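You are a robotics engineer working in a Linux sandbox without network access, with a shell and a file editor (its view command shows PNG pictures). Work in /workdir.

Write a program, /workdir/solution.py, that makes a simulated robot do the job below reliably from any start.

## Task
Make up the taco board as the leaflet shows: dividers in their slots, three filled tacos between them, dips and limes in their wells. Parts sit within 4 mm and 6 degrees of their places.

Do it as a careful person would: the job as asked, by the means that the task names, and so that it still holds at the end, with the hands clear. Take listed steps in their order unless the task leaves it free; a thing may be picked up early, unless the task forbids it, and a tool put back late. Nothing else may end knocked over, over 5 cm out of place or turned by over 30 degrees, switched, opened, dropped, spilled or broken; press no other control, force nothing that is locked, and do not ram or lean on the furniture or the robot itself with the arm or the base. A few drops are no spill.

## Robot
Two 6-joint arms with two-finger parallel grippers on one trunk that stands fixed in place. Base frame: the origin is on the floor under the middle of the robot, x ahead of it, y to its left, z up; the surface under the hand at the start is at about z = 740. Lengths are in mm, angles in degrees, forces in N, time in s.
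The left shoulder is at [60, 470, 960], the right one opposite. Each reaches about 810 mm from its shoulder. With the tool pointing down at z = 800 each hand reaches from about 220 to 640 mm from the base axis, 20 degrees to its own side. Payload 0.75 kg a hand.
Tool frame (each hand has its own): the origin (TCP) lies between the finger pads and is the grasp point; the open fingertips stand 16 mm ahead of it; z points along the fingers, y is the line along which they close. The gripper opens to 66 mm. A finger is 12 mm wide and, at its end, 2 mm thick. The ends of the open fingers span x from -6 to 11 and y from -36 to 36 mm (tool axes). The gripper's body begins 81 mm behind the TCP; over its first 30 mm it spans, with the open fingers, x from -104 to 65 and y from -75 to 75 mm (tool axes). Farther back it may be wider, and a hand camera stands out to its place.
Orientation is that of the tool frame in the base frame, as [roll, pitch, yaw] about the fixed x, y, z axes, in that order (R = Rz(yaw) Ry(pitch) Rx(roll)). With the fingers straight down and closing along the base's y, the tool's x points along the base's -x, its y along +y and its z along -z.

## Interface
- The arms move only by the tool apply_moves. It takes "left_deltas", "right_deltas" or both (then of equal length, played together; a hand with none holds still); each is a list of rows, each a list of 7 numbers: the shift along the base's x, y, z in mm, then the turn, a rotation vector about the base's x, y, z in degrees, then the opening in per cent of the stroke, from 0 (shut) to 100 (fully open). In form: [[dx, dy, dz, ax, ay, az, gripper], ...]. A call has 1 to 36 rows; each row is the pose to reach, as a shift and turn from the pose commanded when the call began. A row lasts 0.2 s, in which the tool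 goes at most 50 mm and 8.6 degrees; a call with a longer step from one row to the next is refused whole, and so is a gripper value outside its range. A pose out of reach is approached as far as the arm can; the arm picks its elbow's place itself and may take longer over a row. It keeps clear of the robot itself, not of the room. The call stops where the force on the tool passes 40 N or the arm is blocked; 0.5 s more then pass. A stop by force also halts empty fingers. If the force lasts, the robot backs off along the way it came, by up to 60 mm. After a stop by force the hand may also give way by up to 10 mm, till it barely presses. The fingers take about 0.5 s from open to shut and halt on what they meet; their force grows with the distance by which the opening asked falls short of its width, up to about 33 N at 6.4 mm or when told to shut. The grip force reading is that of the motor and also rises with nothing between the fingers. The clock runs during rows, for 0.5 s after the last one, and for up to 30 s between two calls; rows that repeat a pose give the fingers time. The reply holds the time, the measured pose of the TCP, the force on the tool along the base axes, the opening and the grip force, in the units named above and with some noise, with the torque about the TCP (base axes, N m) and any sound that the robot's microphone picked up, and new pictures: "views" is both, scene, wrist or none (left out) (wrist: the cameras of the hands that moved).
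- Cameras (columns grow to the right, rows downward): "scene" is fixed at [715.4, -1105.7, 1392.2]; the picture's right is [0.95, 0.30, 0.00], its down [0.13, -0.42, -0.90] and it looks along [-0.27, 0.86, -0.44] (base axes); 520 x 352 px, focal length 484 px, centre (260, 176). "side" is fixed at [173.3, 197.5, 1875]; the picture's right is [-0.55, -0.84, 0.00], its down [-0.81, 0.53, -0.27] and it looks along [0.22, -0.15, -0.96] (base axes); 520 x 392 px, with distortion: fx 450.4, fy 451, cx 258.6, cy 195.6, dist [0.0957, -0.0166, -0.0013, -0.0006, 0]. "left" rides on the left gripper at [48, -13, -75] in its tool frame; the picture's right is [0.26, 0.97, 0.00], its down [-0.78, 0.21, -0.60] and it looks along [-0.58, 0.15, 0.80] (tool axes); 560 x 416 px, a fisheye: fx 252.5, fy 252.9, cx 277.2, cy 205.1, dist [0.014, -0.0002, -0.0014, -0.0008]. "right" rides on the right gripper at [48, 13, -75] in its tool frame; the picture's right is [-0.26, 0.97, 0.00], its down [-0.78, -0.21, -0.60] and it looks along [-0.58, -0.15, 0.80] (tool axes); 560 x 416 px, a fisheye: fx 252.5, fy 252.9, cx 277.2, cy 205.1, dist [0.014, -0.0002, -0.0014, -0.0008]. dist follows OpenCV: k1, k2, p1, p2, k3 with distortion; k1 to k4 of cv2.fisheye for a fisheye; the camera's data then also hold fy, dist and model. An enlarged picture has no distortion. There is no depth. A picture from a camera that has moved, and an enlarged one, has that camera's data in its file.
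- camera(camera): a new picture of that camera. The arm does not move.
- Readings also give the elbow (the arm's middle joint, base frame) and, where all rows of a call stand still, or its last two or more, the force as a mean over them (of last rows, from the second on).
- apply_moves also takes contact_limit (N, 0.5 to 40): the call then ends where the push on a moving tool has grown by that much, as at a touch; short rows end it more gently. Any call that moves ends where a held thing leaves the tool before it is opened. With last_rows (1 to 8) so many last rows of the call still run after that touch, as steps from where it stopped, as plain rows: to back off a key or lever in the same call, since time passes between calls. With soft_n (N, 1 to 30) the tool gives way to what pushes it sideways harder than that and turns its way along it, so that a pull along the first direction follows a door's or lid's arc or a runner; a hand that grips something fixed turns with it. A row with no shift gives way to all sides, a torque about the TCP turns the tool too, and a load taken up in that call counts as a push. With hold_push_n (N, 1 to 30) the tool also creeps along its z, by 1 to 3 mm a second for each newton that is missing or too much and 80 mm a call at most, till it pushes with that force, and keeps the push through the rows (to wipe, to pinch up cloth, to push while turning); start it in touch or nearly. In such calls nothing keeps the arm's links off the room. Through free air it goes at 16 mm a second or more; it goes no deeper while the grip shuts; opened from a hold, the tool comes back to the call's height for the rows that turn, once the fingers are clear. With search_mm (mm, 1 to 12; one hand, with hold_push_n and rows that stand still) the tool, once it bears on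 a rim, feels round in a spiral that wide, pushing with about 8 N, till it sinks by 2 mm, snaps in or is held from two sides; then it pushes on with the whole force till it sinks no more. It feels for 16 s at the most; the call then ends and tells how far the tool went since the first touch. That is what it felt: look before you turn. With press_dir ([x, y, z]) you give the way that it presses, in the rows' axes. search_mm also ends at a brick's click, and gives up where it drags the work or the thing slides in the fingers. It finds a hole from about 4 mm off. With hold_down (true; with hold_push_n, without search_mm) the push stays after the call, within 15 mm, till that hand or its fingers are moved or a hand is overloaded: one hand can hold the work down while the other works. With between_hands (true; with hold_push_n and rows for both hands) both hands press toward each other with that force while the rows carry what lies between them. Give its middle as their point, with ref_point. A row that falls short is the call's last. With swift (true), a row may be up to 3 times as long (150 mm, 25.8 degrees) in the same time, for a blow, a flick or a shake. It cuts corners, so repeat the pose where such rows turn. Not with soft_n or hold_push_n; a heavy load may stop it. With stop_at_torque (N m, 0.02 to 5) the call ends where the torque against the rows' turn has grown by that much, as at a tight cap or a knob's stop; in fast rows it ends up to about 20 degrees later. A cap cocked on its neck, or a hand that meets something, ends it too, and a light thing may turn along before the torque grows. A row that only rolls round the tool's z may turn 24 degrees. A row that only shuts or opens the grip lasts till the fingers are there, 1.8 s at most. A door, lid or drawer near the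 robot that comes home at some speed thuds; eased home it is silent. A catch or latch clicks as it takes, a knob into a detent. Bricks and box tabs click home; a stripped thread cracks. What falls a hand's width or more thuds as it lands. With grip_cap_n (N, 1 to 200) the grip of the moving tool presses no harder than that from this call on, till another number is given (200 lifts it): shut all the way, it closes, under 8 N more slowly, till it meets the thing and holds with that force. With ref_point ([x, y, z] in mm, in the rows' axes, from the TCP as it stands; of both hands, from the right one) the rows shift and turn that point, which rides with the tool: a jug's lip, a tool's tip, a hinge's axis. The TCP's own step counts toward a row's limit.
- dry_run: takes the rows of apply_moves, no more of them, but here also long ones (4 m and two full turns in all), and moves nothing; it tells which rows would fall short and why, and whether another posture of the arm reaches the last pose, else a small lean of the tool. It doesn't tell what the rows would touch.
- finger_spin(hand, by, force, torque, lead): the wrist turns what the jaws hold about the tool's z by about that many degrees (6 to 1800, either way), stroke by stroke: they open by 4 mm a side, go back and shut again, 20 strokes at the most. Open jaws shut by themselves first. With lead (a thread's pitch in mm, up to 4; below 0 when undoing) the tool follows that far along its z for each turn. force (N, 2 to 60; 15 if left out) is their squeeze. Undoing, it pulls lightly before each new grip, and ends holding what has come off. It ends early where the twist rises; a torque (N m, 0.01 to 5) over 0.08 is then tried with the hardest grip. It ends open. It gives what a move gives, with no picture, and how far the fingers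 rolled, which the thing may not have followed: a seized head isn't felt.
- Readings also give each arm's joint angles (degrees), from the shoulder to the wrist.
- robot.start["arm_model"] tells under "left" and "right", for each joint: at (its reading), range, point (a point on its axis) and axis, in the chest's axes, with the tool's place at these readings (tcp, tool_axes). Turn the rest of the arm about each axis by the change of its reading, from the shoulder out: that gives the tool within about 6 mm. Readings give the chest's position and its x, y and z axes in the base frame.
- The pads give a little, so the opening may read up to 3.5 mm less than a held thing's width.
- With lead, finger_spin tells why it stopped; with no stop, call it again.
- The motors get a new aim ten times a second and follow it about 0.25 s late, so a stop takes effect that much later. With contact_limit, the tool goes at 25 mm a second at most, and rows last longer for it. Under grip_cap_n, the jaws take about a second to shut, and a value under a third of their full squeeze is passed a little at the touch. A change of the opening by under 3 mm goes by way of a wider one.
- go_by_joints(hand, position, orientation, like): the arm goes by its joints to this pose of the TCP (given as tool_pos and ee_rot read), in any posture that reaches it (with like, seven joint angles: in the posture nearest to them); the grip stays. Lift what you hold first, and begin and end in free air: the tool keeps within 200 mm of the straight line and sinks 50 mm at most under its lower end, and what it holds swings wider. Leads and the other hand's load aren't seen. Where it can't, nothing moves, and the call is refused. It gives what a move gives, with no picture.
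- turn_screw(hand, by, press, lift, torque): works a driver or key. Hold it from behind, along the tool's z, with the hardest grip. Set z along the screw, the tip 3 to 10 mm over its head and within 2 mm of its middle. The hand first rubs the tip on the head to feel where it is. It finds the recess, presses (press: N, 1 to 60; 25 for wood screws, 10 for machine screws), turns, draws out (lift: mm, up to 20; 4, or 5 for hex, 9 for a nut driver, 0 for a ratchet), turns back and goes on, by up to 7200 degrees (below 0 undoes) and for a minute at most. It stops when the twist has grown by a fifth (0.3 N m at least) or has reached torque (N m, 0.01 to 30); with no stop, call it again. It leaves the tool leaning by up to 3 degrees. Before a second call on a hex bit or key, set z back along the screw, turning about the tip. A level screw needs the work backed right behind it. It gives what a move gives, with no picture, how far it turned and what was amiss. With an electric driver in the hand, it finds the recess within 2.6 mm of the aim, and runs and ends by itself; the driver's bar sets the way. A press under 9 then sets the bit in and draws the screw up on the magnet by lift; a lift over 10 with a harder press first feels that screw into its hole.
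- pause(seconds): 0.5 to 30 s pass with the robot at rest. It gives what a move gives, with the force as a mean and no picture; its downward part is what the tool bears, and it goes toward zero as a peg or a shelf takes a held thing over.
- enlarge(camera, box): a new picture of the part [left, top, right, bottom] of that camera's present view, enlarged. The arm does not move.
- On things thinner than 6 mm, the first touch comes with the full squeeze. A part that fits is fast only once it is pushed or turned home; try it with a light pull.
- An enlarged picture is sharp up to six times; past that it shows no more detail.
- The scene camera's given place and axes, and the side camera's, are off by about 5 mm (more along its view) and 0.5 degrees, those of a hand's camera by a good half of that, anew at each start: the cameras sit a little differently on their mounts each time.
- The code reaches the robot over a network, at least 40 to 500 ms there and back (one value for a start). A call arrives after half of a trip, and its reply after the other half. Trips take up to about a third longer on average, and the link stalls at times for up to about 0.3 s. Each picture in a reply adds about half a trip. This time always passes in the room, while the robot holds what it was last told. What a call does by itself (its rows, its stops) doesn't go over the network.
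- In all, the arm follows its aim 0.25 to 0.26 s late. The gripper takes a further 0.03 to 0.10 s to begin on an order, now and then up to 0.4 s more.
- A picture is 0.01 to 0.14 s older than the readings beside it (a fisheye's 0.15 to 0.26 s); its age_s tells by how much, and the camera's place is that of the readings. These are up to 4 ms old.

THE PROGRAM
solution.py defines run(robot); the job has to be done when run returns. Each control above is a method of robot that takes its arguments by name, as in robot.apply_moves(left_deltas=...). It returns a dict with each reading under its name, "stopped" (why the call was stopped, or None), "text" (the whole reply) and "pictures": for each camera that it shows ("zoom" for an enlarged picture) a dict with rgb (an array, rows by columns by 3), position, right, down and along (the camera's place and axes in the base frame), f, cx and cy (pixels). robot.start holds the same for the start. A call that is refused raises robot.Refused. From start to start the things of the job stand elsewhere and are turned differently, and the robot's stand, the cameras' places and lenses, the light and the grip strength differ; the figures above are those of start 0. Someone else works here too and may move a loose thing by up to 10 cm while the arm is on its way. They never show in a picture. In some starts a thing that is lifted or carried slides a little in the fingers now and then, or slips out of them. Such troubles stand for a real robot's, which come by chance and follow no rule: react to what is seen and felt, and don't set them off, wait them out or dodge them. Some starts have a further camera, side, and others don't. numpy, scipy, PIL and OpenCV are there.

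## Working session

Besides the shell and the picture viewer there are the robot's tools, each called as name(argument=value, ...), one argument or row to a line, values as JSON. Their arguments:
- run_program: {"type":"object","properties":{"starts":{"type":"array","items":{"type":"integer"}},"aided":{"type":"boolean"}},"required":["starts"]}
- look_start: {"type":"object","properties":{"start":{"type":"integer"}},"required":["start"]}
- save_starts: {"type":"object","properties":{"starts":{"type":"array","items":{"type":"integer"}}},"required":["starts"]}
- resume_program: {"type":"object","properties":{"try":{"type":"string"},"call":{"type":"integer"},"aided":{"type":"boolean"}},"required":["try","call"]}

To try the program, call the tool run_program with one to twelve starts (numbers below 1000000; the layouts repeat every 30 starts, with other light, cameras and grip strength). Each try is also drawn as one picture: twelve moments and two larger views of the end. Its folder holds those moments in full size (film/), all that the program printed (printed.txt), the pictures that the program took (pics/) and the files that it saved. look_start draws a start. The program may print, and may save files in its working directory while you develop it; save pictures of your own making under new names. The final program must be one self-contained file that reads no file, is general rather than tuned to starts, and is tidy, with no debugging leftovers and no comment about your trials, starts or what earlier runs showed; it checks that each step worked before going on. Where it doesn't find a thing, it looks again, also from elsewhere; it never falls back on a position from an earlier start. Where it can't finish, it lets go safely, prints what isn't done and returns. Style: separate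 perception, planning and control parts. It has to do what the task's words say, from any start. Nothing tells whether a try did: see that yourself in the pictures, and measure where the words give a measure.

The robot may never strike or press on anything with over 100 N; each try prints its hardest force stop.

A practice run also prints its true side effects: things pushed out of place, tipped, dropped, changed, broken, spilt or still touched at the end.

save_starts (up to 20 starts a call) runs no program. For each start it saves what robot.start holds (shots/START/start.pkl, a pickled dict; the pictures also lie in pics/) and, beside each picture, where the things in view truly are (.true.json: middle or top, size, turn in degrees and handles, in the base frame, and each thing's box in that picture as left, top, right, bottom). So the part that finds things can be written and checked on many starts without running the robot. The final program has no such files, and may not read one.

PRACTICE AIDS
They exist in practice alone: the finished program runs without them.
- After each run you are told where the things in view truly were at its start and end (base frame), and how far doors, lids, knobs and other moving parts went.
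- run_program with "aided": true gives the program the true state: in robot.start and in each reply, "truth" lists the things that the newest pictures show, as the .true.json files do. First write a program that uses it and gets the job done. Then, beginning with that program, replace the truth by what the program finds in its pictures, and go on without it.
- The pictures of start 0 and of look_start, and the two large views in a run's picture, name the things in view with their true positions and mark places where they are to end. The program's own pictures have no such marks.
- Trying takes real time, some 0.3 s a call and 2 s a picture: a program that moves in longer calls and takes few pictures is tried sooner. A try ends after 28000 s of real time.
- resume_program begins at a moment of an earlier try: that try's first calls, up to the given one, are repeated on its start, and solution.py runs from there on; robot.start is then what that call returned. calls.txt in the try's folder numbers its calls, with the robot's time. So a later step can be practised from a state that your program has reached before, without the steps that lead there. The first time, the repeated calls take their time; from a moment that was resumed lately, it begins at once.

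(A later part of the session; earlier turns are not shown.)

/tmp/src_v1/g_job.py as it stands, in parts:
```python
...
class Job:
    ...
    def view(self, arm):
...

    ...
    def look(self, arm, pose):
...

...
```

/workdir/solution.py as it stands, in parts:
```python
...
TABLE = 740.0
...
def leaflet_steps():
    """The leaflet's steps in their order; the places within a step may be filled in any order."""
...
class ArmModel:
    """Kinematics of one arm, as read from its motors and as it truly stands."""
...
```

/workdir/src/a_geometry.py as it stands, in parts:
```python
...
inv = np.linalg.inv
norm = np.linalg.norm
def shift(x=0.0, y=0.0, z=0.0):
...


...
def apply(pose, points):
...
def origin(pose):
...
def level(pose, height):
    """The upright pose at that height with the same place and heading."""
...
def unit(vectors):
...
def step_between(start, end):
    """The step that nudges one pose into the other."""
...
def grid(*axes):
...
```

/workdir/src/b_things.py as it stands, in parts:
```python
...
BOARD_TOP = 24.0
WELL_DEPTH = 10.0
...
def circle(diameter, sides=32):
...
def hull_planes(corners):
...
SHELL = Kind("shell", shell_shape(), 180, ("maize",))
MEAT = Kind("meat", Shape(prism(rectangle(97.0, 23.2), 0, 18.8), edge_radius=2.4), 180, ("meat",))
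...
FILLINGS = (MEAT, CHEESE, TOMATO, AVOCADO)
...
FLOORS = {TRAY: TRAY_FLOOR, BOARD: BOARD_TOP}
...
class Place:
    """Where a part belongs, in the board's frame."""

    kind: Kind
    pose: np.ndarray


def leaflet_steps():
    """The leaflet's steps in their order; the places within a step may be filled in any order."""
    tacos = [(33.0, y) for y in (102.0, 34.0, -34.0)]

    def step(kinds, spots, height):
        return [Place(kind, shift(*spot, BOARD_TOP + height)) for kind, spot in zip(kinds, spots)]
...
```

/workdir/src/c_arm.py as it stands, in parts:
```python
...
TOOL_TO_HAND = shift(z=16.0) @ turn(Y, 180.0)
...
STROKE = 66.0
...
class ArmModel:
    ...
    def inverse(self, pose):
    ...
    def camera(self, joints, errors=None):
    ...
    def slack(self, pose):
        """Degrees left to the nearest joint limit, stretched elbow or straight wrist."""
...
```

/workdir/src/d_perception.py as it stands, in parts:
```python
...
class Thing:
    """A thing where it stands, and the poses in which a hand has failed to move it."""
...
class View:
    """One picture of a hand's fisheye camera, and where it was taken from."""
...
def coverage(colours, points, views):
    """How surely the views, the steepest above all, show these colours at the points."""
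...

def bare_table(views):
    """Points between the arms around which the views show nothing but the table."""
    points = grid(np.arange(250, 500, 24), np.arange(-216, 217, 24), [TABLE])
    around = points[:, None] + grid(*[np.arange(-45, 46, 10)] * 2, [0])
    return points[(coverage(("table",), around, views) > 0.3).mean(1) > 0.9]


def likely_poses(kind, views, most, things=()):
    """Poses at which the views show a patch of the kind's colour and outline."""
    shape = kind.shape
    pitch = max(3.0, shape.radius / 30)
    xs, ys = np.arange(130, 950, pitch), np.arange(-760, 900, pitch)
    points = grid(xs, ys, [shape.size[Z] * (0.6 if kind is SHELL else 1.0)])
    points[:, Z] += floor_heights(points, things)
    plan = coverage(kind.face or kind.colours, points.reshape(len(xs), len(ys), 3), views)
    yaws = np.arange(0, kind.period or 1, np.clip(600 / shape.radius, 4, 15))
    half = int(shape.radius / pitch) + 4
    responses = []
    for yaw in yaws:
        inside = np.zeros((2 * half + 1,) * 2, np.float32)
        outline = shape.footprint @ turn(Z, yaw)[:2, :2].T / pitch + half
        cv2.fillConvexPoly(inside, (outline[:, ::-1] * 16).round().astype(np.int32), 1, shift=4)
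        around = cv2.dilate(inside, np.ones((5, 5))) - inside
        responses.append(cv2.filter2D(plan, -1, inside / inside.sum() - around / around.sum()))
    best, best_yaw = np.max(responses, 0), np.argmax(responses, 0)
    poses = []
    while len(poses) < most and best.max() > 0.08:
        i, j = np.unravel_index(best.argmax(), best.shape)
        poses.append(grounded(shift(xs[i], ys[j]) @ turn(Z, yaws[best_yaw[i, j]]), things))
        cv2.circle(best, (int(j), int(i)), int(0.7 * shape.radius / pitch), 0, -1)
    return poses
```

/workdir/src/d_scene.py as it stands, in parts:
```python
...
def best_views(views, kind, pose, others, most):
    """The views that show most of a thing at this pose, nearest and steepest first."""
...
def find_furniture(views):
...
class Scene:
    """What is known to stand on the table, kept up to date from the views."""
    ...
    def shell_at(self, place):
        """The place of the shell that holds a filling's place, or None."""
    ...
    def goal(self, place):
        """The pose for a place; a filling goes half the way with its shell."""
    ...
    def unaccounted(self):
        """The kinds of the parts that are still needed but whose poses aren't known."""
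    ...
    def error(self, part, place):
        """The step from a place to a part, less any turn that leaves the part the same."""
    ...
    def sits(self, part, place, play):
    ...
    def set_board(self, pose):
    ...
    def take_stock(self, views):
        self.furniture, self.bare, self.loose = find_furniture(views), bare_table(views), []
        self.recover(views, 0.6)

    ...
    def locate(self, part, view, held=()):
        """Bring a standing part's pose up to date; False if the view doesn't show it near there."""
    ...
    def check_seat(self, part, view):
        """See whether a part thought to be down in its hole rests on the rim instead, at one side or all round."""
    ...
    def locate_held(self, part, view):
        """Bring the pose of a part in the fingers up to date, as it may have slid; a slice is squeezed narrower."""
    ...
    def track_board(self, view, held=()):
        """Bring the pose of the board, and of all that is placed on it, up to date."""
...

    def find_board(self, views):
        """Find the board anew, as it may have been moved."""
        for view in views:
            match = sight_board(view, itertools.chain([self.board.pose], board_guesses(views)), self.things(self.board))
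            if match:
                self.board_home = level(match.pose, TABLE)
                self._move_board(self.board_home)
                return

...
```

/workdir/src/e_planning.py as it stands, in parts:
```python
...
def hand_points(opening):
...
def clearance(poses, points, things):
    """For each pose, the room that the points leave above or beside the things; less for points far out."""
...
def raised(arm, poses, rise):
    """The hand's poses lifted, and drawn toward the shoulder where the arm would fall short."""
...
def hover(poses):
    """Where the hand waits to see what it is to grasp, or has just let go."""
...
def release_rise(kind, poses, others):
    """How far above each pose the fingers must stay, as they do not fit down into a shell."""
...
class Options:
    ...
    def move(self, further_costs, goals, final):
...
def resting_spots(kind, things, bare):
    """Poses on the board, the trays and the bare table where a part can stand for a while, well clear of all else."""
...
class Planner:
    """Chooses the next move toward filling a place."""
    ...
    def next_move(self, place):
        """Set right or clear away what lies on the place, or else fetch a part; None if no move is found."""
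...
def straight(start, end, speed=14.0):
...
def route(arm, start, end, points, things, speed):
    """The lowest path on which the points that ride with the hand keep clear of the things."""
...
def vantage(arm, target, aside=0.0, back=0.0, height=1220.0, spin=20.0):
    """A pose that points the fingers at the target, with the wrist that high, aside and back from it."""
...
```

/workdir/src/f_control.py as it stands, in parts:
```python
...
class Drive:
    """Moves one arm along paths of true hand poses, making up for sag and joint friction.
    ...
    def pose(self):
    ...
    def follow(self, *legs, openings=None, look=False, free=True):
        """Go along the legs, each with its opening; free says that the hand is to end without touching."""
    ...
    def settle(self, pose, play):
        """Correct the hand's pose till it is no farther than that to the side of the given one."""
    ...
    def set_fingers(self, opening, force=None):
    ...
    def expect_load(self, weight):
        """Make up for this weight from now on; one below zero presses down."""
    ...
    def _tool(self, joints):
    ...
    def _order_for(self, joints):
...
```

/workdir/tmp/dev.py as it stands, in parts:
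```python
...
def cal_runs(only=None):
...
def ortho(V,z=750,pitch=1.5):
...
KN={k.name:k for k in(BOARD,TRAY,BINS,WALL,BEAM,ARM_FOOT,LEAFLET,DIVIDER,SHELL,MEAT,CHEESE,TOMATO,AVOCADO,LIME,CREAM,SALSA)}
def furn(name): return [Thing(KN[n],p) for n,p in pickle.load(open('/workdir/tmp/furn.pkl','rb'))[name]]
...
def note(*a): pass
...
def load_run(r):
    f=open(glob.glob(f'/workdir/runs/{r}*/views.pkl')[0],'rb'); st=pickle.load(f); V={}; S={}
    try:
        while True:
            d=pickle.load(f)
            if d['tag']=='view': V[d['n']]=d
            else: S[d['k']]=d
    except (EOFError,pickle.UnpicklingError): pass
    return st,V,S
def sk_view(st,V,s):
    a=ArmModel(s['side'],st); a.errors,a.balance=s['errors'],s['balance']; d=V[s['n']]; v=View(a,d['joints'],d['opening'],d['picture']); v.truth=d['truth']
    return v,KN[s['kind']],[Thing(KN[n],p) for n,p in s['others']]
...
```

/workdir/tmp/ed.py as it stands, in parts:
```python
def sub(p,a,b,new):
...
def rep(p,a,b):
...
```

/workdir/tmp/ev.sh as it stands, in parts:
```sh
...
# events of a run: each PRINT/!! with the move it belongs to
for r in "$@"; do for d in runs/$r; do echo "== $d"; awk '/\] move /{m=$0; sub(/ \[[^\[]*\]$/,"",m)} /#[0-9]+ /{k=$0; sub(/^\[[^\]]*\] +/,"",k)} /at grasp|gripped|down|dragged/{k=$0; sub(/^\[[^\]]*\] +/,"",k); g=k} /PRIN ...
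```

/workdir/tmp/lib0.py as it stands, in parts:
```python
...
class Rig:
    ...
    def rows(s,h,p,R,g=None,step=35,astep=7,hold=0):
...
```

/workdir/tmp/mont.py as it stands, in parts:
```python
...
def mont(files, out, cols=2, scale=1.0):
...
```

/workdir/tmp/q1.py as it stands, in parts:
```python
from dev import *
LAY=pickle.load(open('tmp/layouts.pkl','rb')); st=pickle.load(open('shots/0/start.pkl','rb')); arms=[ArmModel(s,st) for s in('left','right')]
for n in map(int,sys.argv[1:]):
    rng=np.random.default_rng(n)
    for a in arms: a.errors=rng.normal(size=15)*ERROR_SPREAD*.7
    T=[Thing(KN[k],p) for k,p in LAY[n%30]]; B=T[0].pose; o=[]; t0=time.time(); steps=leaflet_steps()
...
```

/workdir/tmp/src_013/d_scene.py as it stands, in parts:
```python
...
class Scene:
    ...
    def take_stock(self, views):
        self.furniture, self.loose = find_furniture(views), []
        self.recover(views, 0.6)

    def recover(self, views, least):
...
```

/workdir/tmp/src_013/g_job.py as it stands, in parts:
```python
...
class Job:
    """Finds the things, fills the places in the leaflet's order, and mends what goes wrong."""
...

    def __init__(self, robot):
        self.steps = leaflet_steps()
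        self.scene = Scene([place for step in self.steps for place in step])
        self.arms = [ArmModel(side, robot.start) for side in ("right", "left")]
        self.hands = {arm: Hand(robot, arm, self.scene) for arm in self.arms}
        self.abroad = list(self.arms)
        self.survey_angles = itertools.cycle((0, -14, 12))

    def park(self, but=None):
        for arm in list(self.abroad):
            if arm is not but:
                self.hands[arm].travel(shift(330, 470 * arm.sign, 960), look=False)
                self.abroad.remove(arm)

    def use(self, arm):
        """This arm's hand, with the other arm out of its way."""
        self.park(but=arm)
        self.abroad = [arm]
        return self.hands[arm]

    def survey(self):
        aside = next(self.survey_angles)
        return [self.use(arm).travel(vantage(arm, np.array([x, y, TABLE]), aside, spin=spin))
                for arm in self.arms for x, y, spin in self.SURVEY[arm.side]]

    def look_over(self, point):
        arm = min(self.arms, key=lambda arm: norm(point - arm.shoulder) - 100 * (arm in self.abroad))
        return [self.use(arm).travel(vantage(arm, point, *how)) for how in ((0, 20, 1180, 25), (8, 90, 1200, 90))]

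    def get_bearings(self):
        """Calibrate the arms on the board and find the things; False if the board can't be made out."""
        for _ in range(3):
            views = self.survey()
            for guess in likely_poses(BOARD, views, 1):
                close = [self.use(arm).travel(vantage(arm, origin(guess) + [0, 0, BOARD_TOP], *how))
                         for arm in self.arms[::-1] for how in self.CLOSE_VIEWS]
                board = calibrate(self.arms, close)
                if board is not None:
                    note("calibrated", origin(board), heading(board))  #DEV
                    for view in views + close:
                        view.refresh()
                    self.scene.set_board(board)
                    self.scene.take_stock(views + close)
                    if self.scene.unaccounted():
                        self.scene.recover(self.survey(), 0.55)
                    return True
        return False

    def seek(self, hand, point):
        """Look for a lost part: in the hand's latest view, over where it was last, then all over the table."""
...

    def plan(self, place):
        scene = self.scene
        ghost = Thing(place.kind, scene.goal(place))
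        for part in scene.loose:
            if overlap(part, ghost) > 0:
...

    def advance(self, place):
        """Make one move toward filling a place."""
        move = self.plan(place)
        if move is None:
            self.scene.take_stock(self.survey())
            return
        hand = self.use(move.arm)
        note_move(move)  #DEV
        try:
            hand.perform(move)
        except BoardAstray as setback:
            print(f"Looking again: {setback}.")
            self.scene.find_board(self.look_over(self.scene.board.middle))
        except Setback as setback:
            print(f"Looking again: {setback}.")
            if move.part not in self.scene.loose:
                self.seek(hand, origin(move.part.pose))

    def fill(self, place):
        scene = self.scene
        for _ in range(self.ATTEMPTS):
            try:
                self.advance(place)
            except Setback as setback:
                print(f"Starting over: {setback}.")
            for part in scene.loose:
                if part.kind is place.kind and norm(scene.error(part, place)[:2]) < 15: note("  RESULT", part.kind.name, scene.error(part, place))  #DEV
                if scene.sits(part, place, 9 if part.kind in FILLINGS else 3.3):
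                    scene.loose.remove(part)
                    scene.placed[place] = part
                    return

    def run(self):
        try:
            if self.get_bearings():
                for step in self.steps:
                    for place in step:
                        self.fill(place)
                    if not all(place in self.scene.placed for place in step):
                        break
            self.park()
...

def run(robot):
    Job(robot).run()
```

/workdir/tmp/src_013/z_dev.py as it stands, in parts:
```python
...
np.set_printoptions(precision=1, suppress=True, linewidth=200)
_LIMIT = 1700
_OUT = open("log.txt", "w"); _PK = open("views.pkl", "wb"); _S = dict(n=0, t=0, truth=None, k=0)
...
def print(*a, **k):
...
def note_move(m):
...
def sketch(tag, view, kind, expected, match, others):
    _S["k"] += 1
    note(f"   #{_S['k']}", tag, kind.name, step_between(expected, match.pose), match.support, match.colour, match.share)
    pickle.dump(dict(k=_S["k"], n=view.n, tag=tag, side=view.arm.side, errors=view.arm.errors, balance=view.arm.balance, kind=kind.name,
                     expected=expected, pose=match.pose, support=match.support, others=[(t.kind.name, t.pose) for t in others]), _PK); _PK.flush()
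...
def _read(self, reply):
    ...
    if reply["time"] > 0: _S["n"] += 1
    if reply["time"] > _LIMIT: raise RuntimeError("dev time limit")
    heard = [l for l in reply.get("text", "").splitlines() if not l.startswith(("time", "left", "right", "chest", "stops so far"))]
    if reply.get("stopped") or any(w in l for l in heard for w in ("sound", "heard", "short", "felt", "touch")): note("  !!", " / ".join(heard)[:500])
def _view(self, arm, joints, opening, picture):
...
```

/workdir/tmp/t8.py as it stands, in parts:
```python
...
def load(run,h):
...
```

```bash
cd /workdir && export OMP_NUM_THREADS=1 && cat > src/f_hand.py <<'E'


class Setback(Exception):
    """A step did not work, and the job goes on from a new look."""


class BoardAstray(Setback):
    """The board isn't where it was."""


class Hand:
    """The skills of one arm, guided by its camera."""

    HOPS = [(0, 0), (0, 0), (0, 1), (0, -1), (1.3, 0), (-1.3, 0), (1.5, 1), (-1.5, -1), (1.5, -1), (-1.5, 1), (3, 0), (-3, 0)]

    def __init__(self, robot, arm, scene):
        self.arm, self.drive, self.scene = arm, Drive(robot, arm), scene
        self.view = None
        self.load = self.hold = None

    def go(self, *legs, openings=None, look=False, free=True):
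        drive = self.drive
        drive.follow(*legs, openings=openings, look=look, free=free)
        if drive.picture:
            self.view = View(self.arm, drive.joints, drive.opening, drive.picture)
        if self.load:
            kind, self.load.pose = self.load.kind, drive.pose @ inv(self.hold)
            if drive.opening < 0.4 * GRIPS[kind].width:
                self.let_go(drive.opening + RELEASE_GAP)
                raise Setback(f"the {kind.name} slipped out of the fingers")
        if free and (drive.stopped or norm(origin(drive.pose) - origin(legs[-1][-1])) > 25):
            drive.follow(straight(drive.pose, raised(self.arm, drive.pose, 25.0)))
            raise Setback(f"the {self.arm.side} arm was held up on its way")

    def travel(self, pose, look=True):
        self.go(route(self.arm, self.drive.pose, pose, hand_points(STROKE), self.scene.things(), 45.0),
                openings=[STROKE], look=look)
        return self.view

    def check(self, part):
        """See that a loose part stands where it is thought to; if it doesn't, it counts as lost."""
        if not self.scene.locate(part, self.view):
            self.scene.loose.remove(part)
            raise Setback(f"the {part.kind.name} is not where it was expected")

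    def approach(self, move):
        """Bring the fingers just above the part, looking twice on the way; returns the pose to go down to."""
        part, drive, planned = move.part, self.drive, move.part.pose

        def sighted():
            self.check(part)
            if abs(step_between(planned, part.pose)).max() > 6:
                raise Setback(f"the {part.kind.name} has shifted")
            return part.pose @ move.grasp

        self.travel(hover(planned @ move.grasp))
        rise = shift(z=part.kind.shape.size[Z] - origin(move.grasp)[Z] + 9 + 30 * abs(move.grasp[Z, Y]))
        self.go(straight(drive.pose, rise @ sighted()), openings=[move.opening], look=move.hold is not None)
        aim = part.pose @ move.grasp if move.hold is None else sighted()
        drive.settle(rise @ aim, 1.5)
        return aim

    def pick(self, move):
        part, drive, grip = move.part, self.drive, GRIPS[move.part.kind]
        aim = self.approach(move)
        self.go(straight(drive.pose, aim), free=False)
        note("  at grasp", origin(drive.pose) - origin(aim), step_between(aim, drive.pose)[3:])  #DEV
        if origin(drive.pose)[Z] < origin(aim)[Z] + 4.5:
            drive.set_fingers(0.0, grip.force)
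            short = origin(inv(aim) @ drive.pose)
            note("  gripped", drive.opening, short)  #DEV
            if grip.width - 7 < drive.opening < (grip.width + 4 if np.allclose(move.grasp, move.hold) else move.opening):
                self.scene.loose.remove(part)
                self.load, self.hold = part, move.hold @ shift(short[X], 0, short[Z])
                drive.expect_load(0.4)
                return
        self.let_go(move.opening)
        self.check(part)
        raise Setback(f"the fingers missed the {part.kind.name}")

    def drag(self, move, place):
        """Press on the part and slide it; as the soft arm trails, each pull aims farther by the last one's lag."""
        part, drive, scene = move.part, self.drive, self.scene
        aim = self.approach(move)
        if move.final:
            scene.track_place(place, self.view)
        way = (origin(scene.goal(place) if move.final else move.goal) - origin(part.pose)) * [1, 1, 0]
        self.go(straight(drive.pose, aim), free=False)
        end, lag = shift(*way) @ drive.pose, 0.0
        note("  touch", origin(drive.pose) - origin(aim), "way", way)  #DEV
        drive.expect_load(-2.0 if move.final else -3.5)
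        self.go(straight(drive.pose, shift(z=-0.5) @ drive.pose), free=False)
        for _ in range(6):
            short = (origin(end) - origin(drive.pose)) * [1, 1, 0]
            note("  dragged", -short, origin(drive.pose)[Z] - origin(aim)[Z])  #DEV
            if drive.stopped or short @ unit(way) < (0.6 if move.final else 6.0):
                break
            target = shift(*short + lag) @ drive.pose
            self.go(straight(drive.pose, target, 6.0), free=False)
            lag = unit(way) * max((origin(target) - origin(drive.pose)) @ unit(way), 0)
        part.pose = shift(*way) @ part.pose
        self.let_go(move.opening)

    def carry(self, goal):
        """Bring the load to a little above the goal, and see how it lies in the fingers."""
        drive, things = self.drive, self.scene.things()
        points = np.vstack([hand_points(drive.opening), apply(inv(self.hold), self.load.kind.shape.points[::3])])
        overs = shift(z=np.arange(12, 90, 3)) @ goal @ self.hold
        over = overs[np.argmax(np.minimum(clearance(overs, points, things), 13))]
        lifted = shift(z=26) @ drive.pose
        self.go(straight(drive.pose, lifted), route(self.arm, lifted, over, points, things, 38.0), look=True)
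        note("  carried", origin(drive.pose) - origin(over), drive.opening)  #DEV

    def check_hold(self):
        seen = self.scene.locate_held(self.load, self.view)
        self.hold = inv(self.load.pose) @ self.view.hand
        return seen

    def take_aim(self, place, spin):
        """From the latest view, the hand's pose at which to let go of the load at its place."""
        scene, kind = self.scene, self.load.kind
        if not self.check_hold():
            raise Setback(f"the {kind.name} has slid in the fingers")
        if not scene.track_place(place, self.view, [self.load]):
            raise BoardAstray("the board is not where it was")
        aim = scene.goal(place) @ spin @ self.hold
        rise = release_rise(kind, aim[None], scene.things())[0]
        if np.isinf(rise) or self.arm.slack(shift(z=rise) @ aim) < -1.5:
            raise Setback(f"the {kind.name} can't be placed as it is held")
        return shift(z=rise if place.sunk else max(rise, 2.0)) @ aim

    def lower(self, place, spin):
        """Bring the load down to its place; if it stands on its hole's rim, lift it and try again."""
        drive, gap = self.drive, shift(z=WELL_DEPTH + 4.5 if place.sunk else 0.0)
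        aim = self.take_aim(place, spin)
        for hop in self.HOPS:
            near = shift(z=2.0 * (place.kind is SHELL)) @ gap @ aim
            high = shift(z=max(origin(drive.pose)[Z] - origin(near)[Z] - 5, 0)) @ near
            self.go(straight(drive.pose, high), straight(high, near), look=True)
            aim = shift(*self.scene.board.pose[:2, :2] @ hop) @ self.take_aim(place, spin)
            drive.settle(gap @ aim, 0.8)
            note("  above", origin(drive.pose) - origin(gap @ aim), step_between(aim, drive.pose)[3:], "drop", origin(aim @ inv(self.hold))[Z] - origin(self.scene.goal(place))[Z])  #DEV
            if place.sunk:
                self.go(straight(drive.pose, shift(z=-2.0) @ aim), free=False)
                note("  down", origin(drive.pose) - origin(aim), step_between(aim, drive.pose)[3:])  #DEV
            if origin(drive.pose)[Z] < origin(aim)[Z] + (3.0 if place.sunk else 5.0):
                return
        raise Setback(f"the {self.load.kind.name} does not go down into its place")

    def put_in(self, place, spin):
        self.carry(self.scene.goal(place) @ spin)
        self.lower(place, spin)
        self.release(self.scene.goal(place) @ spin, RELEASE_GAP if place.kind in FILLINGS else 8.0)

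    def set_down(self, goal):
        """Stand the load on a free spot."""
        self.carry(goal)
        self.check_hold()
        self.go(straight(self.drive.pose, shift(*origin(goal) - origin(self.load.pose)) @ self.drive.pose), free=False)
        self.release(level(self.load.pose, origin(goal)[Z]), 10.0)

    def release(self, pose, gap):
        part, self.load.pose = self.load, pose
        self.scene.loose.append(part)
        self.let_go(max(self.drive.opening, GRIPS[part.kind].width) + gap)

    def let_go(self, opening):
        """Open the fingers that far, draw them out upward, and look."""
        drive, self.load = self.drive, None
        before = drive.pose  #DEV
        if opening != drive.grip:
            drive.set_fingers(opening)
        note("  opened", drive.opening, origin(drive.pose) - origin(before))  #DEV
        drive.expect_load(0.0)
        up = shift(z=30) @ drive.pose
        self.go(straight(drive.pose, up), straight(up, hover(drive.pose), 20.0), openings=[opening, STROKE], look=True)

    def perform(self, move, place):
        """Carry out a move and see where the part has ended; the fingers are empty afterward in any case."""
        part, scene = move.part, self.scene
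        if move.hold is None:
            self.drag(move, place)
        else:
            spin = inv(scene.goal(place)) @ move.goal
            self.pick(move)
            source = part.pose
            try:
                self.put_in(place, spin) if move.final else self.set_down(move.goal)
            finally:
                if self.load:
                    self.set_down(source)
        if move.final:
            scene.track_place(place, self.view)
            if place.sunk:
                scene.check_seat(part, self.view)
        self.check(part)
E
python3 - <<'E'
import sys; sys.path.insert(0,'tmp')
from ed import *
rep('b_things.py','''    kind: Kind
    pose: np.ndarray


def leaflet''','''    kind: Kind
    pose: np.ndarray

    @property
    def sunk(self):
        return origin(self.pose)[Z] < BOARD_TOP


def leaflet''')
rep('d_scene.py','''    def find_board(self''','''    def track_place(self, place, view, held=()):
        """Track the board, and for a filling its shell as well."""
        seen, shell = self.track_board(view, held), self.shell_at(place)
        if seen and shell:
            self.locate(self.placed[shell], view, held)
        return seen

    def find_board(self''')
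E
```

```text
(no output)
```

```bash
cd /workdir && export OMP_NUM_THREADS=1 && python3 - <<'E'
import sys; sys.path.insert(0,'tmp')
from ed import *
rep('f_hand.py','''        up = shift(z=30) @ drive.pose
        self.go(straight(drive.pose, up), straight(up, hover(drive.pose), 20.0), openings=[opening, STROKE], look=True)
''','''        up, end = shift(z=26) @ drive.pose, hover(drive.pose)
        self.go(straight(drive.pose, up), straight(up, end, 20.0), end[None], openings=[opening, opening, STROKE], look=True)
''')
rep('f_hand.py','''        self.go(straight(drive.pose, rise @ sighted()), openings=[move.opening], look=move.hold is not None)
        aim = part.pose @ move.grasp if move.hold is None else sighted()
''','''        aim = sighted()
        if move.hold is None:
            drive.set_fingers(move.opening, 10.0)
            self.go(straight(drive.pose, rise @ aim))
        else:
            self.go(straight(drive.pose, rise @ aim), openings=[move.opening], look=True)
            aim = sighted()
''')
sub('g_job.py','    def __init__','    def get_bearings','''    def __init__(self, robot):
        self.steps = leaflet_steps()
        self.scene = Scene([place for step in self.steps for place in step])
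        self.arms = [ArmModel(side, robot.start) for side in ("right", "left")]
        self.planner = Planner(self.arms, self.scene)
        self.hands = {arm: Hand(robot, arm, self.scene) for arm in self.arms}
        self.abroad = list(self.arms)
        self.survey_angles = itertools.cycle((0, -14, 12))

    def park(self, but=None):
        for arm in list(self.abroad):
            if arm is not but:
                self.hands[arm].travel(shift(330, 470 * arm.sign, 960), look=False)
                self.abroad.remove(arm)

    def use(self, arm):
        """This arm's hand, with the other arm out of its way."""
        self.park(but=arm)
        self.abroad = [arm]
        return self.hands[arm]

    def survey(self):
        aside = next(self.survey_angles)
        return [self.use(arm).travel(vantage(arm, np.array([x, y, TABLE]), aside, spin=spin))
                for arm in self.arms for x, y, spin in self.SURVEY[arm.side]]

    def look_over(self, point):
        arm = min(self.arms, key=lambda arm: norm(point - arm.shoulder) - 100 * (arm in self.abroad))
        return [self.use(arm).travel(vantage(arm, point, *how)) for how in ((0, 20, 1180, 25), (8, 90, 1200, 90))]

''')
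sub('g_job.py','    def plan(self','def run(robot)','''    def advance(self, place):
        """Make one move toward filling a place."""
        save_state(self)  #DEV
        move = self.planner.next_move(place)
        if move is None:
            print(f"Looking again: no {place.kind.name} is in sight and in reach.")
            self.scene.take_stock(self.survey())
            return
        hand, part, start = self.use(move.arm), move.part, move.part.pose
        note_move(move)  #DEV
        try:
            hand.perform(move, place)
        except BoardAstray as setback:
            print(f"Looking again: {setback}.")
            self.scene.find_board(self.look_over(self.scene.board.middle))
        except Setback as setback:
            print(f"Looking again: {setback}.")
            part.failures.append(start @ move.grasp)
            if part not in self.scene.loose:
                self.seek(hand, origin(part.pose))

    def fill(self, place):
        """Work on a place till a part sits in it; each near miss widens the play a little, toward what the task allows."""
        scene, play = self.scene, 3.3 if place.sunk else 2.2
        for _ in range(self.ATTEMPTS):
            try:
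                self.advance(place)
            except Setback as setback:
                print(f"Starting over: {setback}.")
            for part in scene.loose:
                if part.kind is place.kind and norm(scene.error(part, place)[:2]) < 15: note("  RESULT", part.kind.name, scene.error(part, place))  #DEV
                if scene.sits(part, place, play):
                    scene.loose.remove(part)
                    scene.placed[place] = part
                    return
                if scene.sits(part, place, 20):
                    play = min(play + 0.4, 3.6)

    def review(self):
        """Look over the finished board."""
        scene = self.scene
        views = self.look_over(scene.board.middle)
        for place, part in list(scene.placed.items()):
            for view in best_views(views, part.kind, part.pose, scene.things(part), 2):
                scene.track_board(view)
                found = scene.locate(part, view)
                note("  REVIEW", part.kind.name, found, scene.error(part, place))  #DEV

    def run(self):
        try:
            if self.get_bearings():
                for step in self.steps:
                    for place in step:
                        if place not in self.scene.placed:
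                            self.fill(place)
                    if not all(place in self.scene.placed for place in step):
                        break
                self.review()
            self.park()
        except Setback as setback:
            print(f"Giving up: {setback}.")
        undone = [place.kind.name for place in self.scene.places if place not in self.scene.placed]
        print("Not in place: " + ", ".join(undone) + "." if undone else "The taco board is made up.")


''')
s=open('src/z_dev.py').read()
s=s.replace('_LIMIT = 1700','_LIMIT = 2300').replace('("sound", "heard", "short", "felt", "touch")','("sound", "heard", "short", "felt", "touch", "reach", "slip", "left the")').replace('''l.startswith(("time", "left", "right", "chest", "stops so far"))''','''l.startswith(("time", "left_", "right_", "left joints", "right joints", "chest", "stops so far"))''')
s+='''
_KINDS = {k.name: k for k in list(globals().values()) if isinstance(k, Kind)}
def save_state(job):
    sc = job.scene; T = lambda ts: [(t.kind.name, t.pose, t.failures) for t in ts]
    pickle.dump(dict(tag="state", n=_S["n"], k0=_S["k"], arms={a.side: (a.errors, a.balance, a.nominal_mount, {k: getattr(job.hands[a].drive, k) for k in ("order", "sense", "learnt", "doubt", "grip")}) for a in job.arms},
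        board=sc.board.pose, home=sc.board_home, bare=sc.bare, furniture=T(sc.furniture), loose=T(sc.loose), placed={sc.places.index(p): t.pose for p, t in sc.placed.items()}, abroad=[a.side for a in job.abroad]), _PK)
_STATE = None
_bearings0 = Job.get_bearings
def _bearings(job):
    if _STATE is None: return _bearings0(job)
    import base64; s = pickle.loads(base64.b64decode(_STATE)); sc = job.scene; T = lambda ts: [Thing(_KINDS[n], p, f) for n, p, f in ts]
    for a in job.arms:
        a.errors, a.balance, a.nominal_mount, d = s["arms"][a.side]; job.hands[a].drive.__dict__.update(d)
    sc.set_board(s["home"]); sc.board.pose, sc.bare, sc.furniture, sc.loose = s["board"], s["bare"], T(s["furniture"]), T(s["loose"])
    sc.placed = {sc.places[i]: Thing(sc.places[i].kind, p) for i, p in s["placed"].items()}; job.abroad = [a for a in job.arms if a.side in s["abroad"]]; _S["n"], _S["k"] = s["n"], s["k0"]
    return True
Job.get_bearings = _bearings
_arm0 = ArmModel.__init__
def _arm(self, side, start):
    if _STATE is not None: start = dict(start, pictures={side: dict(position=[0, 0, 0], right=[1, 0, 0], down=[0, 1, 0], along=[0, 0, 1])})
    _arm0(self, side, start)
ArmModel.__init__ = _arm
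'''
s=s.replace('side=view.arm.side, errors','side=view.arm.side, mount=view.arm.nominal_mount, errors')
open('src/z_dev.py','w').write(s)
d=open('tmp/dev.py').read()
d=d.replace("            else: S[d['k']]=d","            elif d['tag']=='state': st.setdefault('states',{})[d['n']]=d\n            else: S[d['k']]=d")
d=d.replace("    a=ArmModel(s['side'],st); a.errors","    a=ArmModel(s['side'],st if 'mount' not in s else dict(st,pictures={s['side']:dict(position=[0,0,0],right=[1,0,0],down=[0,1,0],along=[0,0,1])})); a.nominal_mount=s.get('mount',a.nominal_mount); a.errors")
d+='''
def state_scene(st,n):
    s=st['states'][n]; arms=[]
    for side in('right','left'):
        a=ArmModel(side,dict(st,pictures={side:dict(position=[0,0,0],right=[1,0,0],down=[0,1,0],along=[0,0,1])})); a.errors,a.balance,a.nominal_mount,_=s['arms'][side]; arms.append(a)
    sc=Scene([p for x in leaflet_steps() for p in x]); T=lambda ts:[Thing(KN[k],p,f) for k,p,f in ts]
    sc.set_board(s['home']); sc.board.pose,sc.bare,sc.furniture,sc.loose=s['board'],s['bare'],T(s['furniture']),T(s['loose']); sc.placed={sc.places[i]:Thing(sc.places[i].kind,p) for i,p in s['placed'].items()}
    return arms,sc
def save_state(j): pass
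'''
open('tmp/dev.py','w').write(d)
open('tmp/res.py','w').write('''from dev import *
import base64
st,V,S=load_run(sys.argv[1]); n=max(k for k in st['states'] if k<=int(sys.argv[2])); os.system('./build.sh')
s=open('solution.py').read().replace('_STATE = None','_STATE = %r'%base64.b64encode(pickle.dumps(st['states'][n]))); open('solution.py','w').write(s); print('resume at call',n)
''')
E
./build.sh
```

```text
1829 solution.py
```

```bash
cd /workdir && export OMP_NUM_THREADS=1 && cat > tmp/mock.py <<'E'
from dev import *
LAY=pickle.load(open('tmp/layouts.pkl','rb')); st=pickle.load(open('shots/0/start.pkl','rb')); rng=np.random.default_rng(1)
def note_move(m): print('move',m.part.kind.name,m.arm.side,m.final,m.hold is None,round(m.cost,1)); R.kind=m.part.kind if m.hold is not None else None
class R:
    start=st; kind=None; t=0
    class Refused(Exception): pass
    def apply_moves(self,views=None,**k):
        side='left' if 'left_deltas' in k else 'right'; rows=np.array(k[side+'_deltas']); assert np.isfinite(rows).all() and len(rows)<=36; R.t+=len(rows)*.2+.8
        d=[h.drive for h in job.hands.values() if h.arm.side==side][0]; T=d._tool(d.order); r=rows[-1]; T[:3,3]+=r[:3]; T[:3,:3]=Rotation.from_rotvec(r[3:6],degrees=True).as_matrix()@T[:3,:3]
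        q=d.model.inverse(T@TOOL_TO_HAND); j=q
        for _ in range(3): j=j+q-d._order_for(j)
        T=d._tool(j); op=r[6]*.66
        if op==0 and R.kind: op=GRIPS[R.kind].width-1
        return {side+'_tool_pos':origin(T),side+'_ee_rot':Rotation.from_matrix(T[:3,:3]).as_euler('xyz',True),side+'_opening':op,'pictures':st['pictures'] if views=='wrist' else {},'text':''}
job=Job(R()); T=[Thing(KN[k],p) for k,p in LAY[int(sys.argv[1])]]; sc=job.scene
sc.set_board(T[0].pose); sc.furniture+=[t for t in T[1:] if t.kind not in GRIPS]; sc.loose=[t for t in T if t.kind in GRIPS]; sc.bare=grid(np.arange(250,500,24),np.arange(-216,217,24),[TABLE])
job.get_bearings=lambda:True
def stub(name,f):
    real=getattr(Scene,name)
    def g(self,*a):
        keep=[(t,t.pose) for t in self.things()+[x for x in a if isinstance(x,Thing)]]; real(self,*a)
        for t,p in keep: t.pose=p
        f(*a); return True
    setattr(Scene,name,g)
def loc(part,*a):
    if part in sc.loose: part.pose=part.pose@shift(*rng.normal(size=2)*1.2)
stub('locate',loc)
for n in('locate_held','track_board','check_seat'): stub(n,lambda*a:0)
job.run(); print(R.t)
E
timeout 550 python3 tmp/mock.py 0 2>&1 | tail -60 | tr '\n' ';'; python3 - <<'E'
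import sys; sys.path.insert(0,'tmp')
from dev import *
for name,arms,T,V in cal_runs(['60','74','89']):
    t=time.time(); b=bare_table(V); sc=Scene([p for s in leaflet_steps() for p in s]); sc.set_board(T[0].pose); sc.take_stock(V); print(name,len(b),b[:,0].max(),sc.unaccounted(),time.time()-t,max(min(norm(origin(l.pose)-origin(t.pose)) for l in sc.loose if l.kind is t.kind) for t in T[1:]))
E
```

```text
Traceback (most recent call last):;  File "/workdir/tmp/mock.py", line 29, in <module>;    job.run(); print(R.t);    ~~~~~~~^^;  File "/workdir/src/g_job.py", line 126, in run;    self.fill(place);    ~~~~~~~~~^^^^^^^;  File "/workdir/src/g_job.py", line 98, in fill;    self.advance(place);    ~~~~~~~~~~~~^^^^^^^;  File "/workdir/src/g_job.py", line 81, in advance;    note_move(move)  #DEV;    ^^^^^^^^^;NameError: name 'note_move' is not defined;60 12 298.0 [] 10.493098020553589 3.11457201556691
74 7 322.0 [] 10.795401334762573 5.7158018055957855
89 13 298.0 [] 11.787791013717651 8.848227471356445
```

```bash
cd /workdir && export OMP_NUM_THREADS=1 && sed -i 's/^class R:/import dev; dev.note_move=note_move\nclass R:/' tmp/mock.py && (timeout 550 python3 tmp/mock.py 0 2>&1 | tail -60 | tr '\n' ';' &  python3 - <<'E'
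import sys; sys.path.insert(0,'tmp')
from dev import *
ims=[]
for name,arms,T,V in cal_runs(['60','62','69','75','82','86']):
    b=bare_table(V); im,f=ortho(V,740); sp=resting_spots(MEAT,T+furn(name),b); sp=sp[sp[:,2,3]<741]
    for p in f(b): cv2.circle(im,tuple(map(int,p)),3,(255,0,0),-1)
    for p in f(origin(sp)): cv2.circle(im,tuple(map(int,p)),3,(0,255,0),-1)
    ims.append(im[230:,370:830])
mont(ims,'tmp/a.png',3)
E
wait)
```

```text
move divider left True False 0.3;move divider left True False 0.3;move divider left True False 0.4;move divider left True False 1.0;move shell left True False 0.3;move shell left True False 0.3;move shell left True False 0.4;move meat right False False 2.8;move meat left True False 2.3;move meat right False False 2.9;move meat left True False 2.3;move meat right True False 5.8;move cheese left True False 1.5;move cheese right False False 2.1;move cheese left True False 1.5;move cheese right True False 5.6;move cheese left True True 0.2;move tomato slice right False False 1.8;move tomato slice left True False 1.0;move avocado slice left True False 2.1;move tomato slice left False True 5.3;move tomato slice left True False 2.3;move lime right True False 3.7;move lime right True False 0.8;move salsa dip right True False 0.6;move cream dip right True False 2.2;The taco board is made up.;847.1999999999988;Traceback (most recent call last):
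  File "<stdin>", line 5, in <module>
  File "/workdir/tmp/dev.py", line 50, in furn
    def furn(name): return [Thing(KN[n],p) for n,p in pickle.load(open('/workdir/tmp/furn.pkl','rb'))[name]]
                                  ~~^^^
KeyError: 'bin'
```

```bash
cd /workdir && export OMP_NUM_THREADS=1 && python3 - <<'E'
import sys; sys.path.insert(0,'tmp')
from dev import *
ims=[]
for name,arms,T,V in cal_runs(['60','62','69','75','82','86']):
    b=bare_table(V); im,f=ortho(V,740); sp=resting_spots(MEAT,T+find_furniture(V),b); sp=sp[sp[:,2,3]<741]
    for p in f(b): cv2.circle(im,tuple(map(int,p)),3,(255,0,0),-1)
    for p in f(origin(sp)): cv2.circle(im,tuple(map(int,p)),3,(0,255,0),-1)
    ims.append(im[230:,370:830].copy())
mont(ims,'tmp/a.png',3)
E
```

```text
(no output)
```

View /workdir/tmp/a.png

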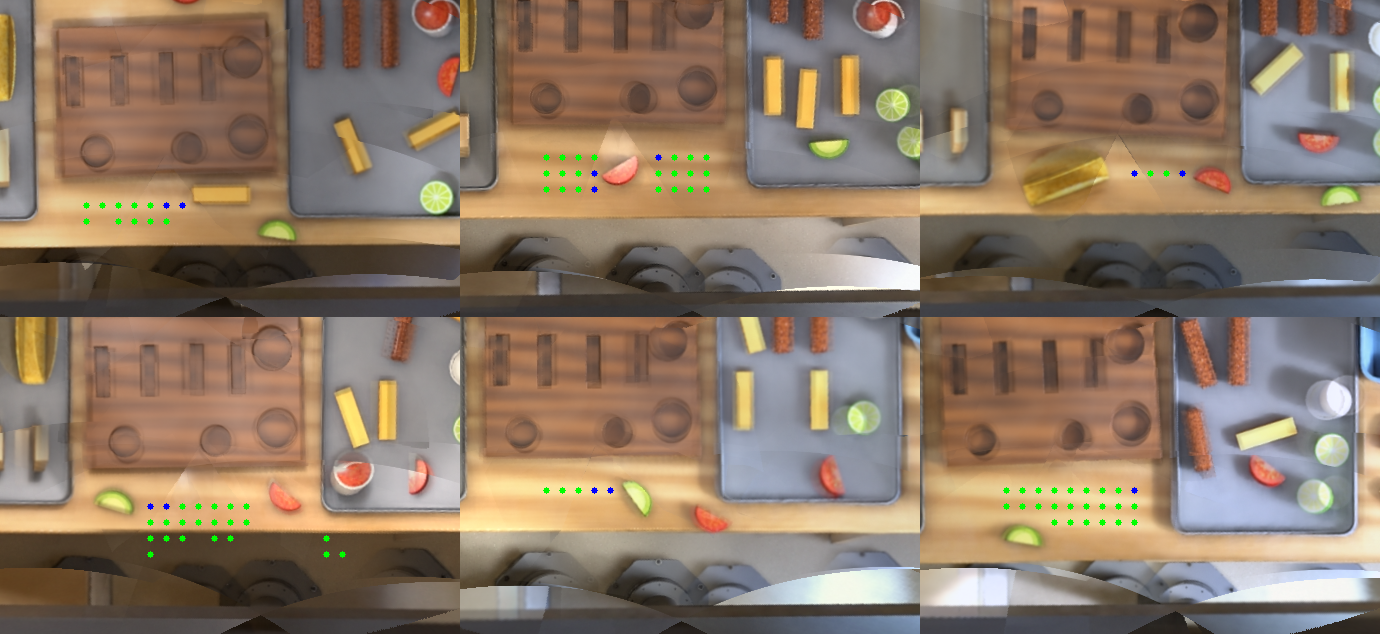

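```bash
cd /workdir && export OMP_NUM_THREADS=1 && python3 - <<'E'
import sys; sys.path.insert(0,'tmp')
from ed import *
sub('d_perception.py','def bare_table(','def likely_poses','''def bare_table(views, things):
    """Points between the trays and the board around which the views show nothing but the table."""
    points = grid(np.arange(250, 500, 20), np.arange(-216, 217, 24), [TABLE])
    around = points[:, None] + grid(*[np.arange(-40, 41, 10)] * 2, [0])
    bounds = hull_planes(np.vstack([apply(thing.pose, thing.kind.shape.corners)[:, :2]
                                    for thing in things if thing.kind in FLOORS]))
    within = (points[:, :2] @ bounds[:, :2].T + bounds[:, 2]).max(1) < -22
    return points[within & ((coverage(("table",), around, views) > 0.3).mean(1) > 0.9)]


''')
rep('d_scene.py','''        self.furniture, self.bare, self.loose = find_furniture(views), bare_table(views), []
''','''        self.furniture, self.loose = find_furniture(views), []
        self.bare = bare_table(views, self.things())
''')
E
./build.sh
```

```text
1833 solution.py
```

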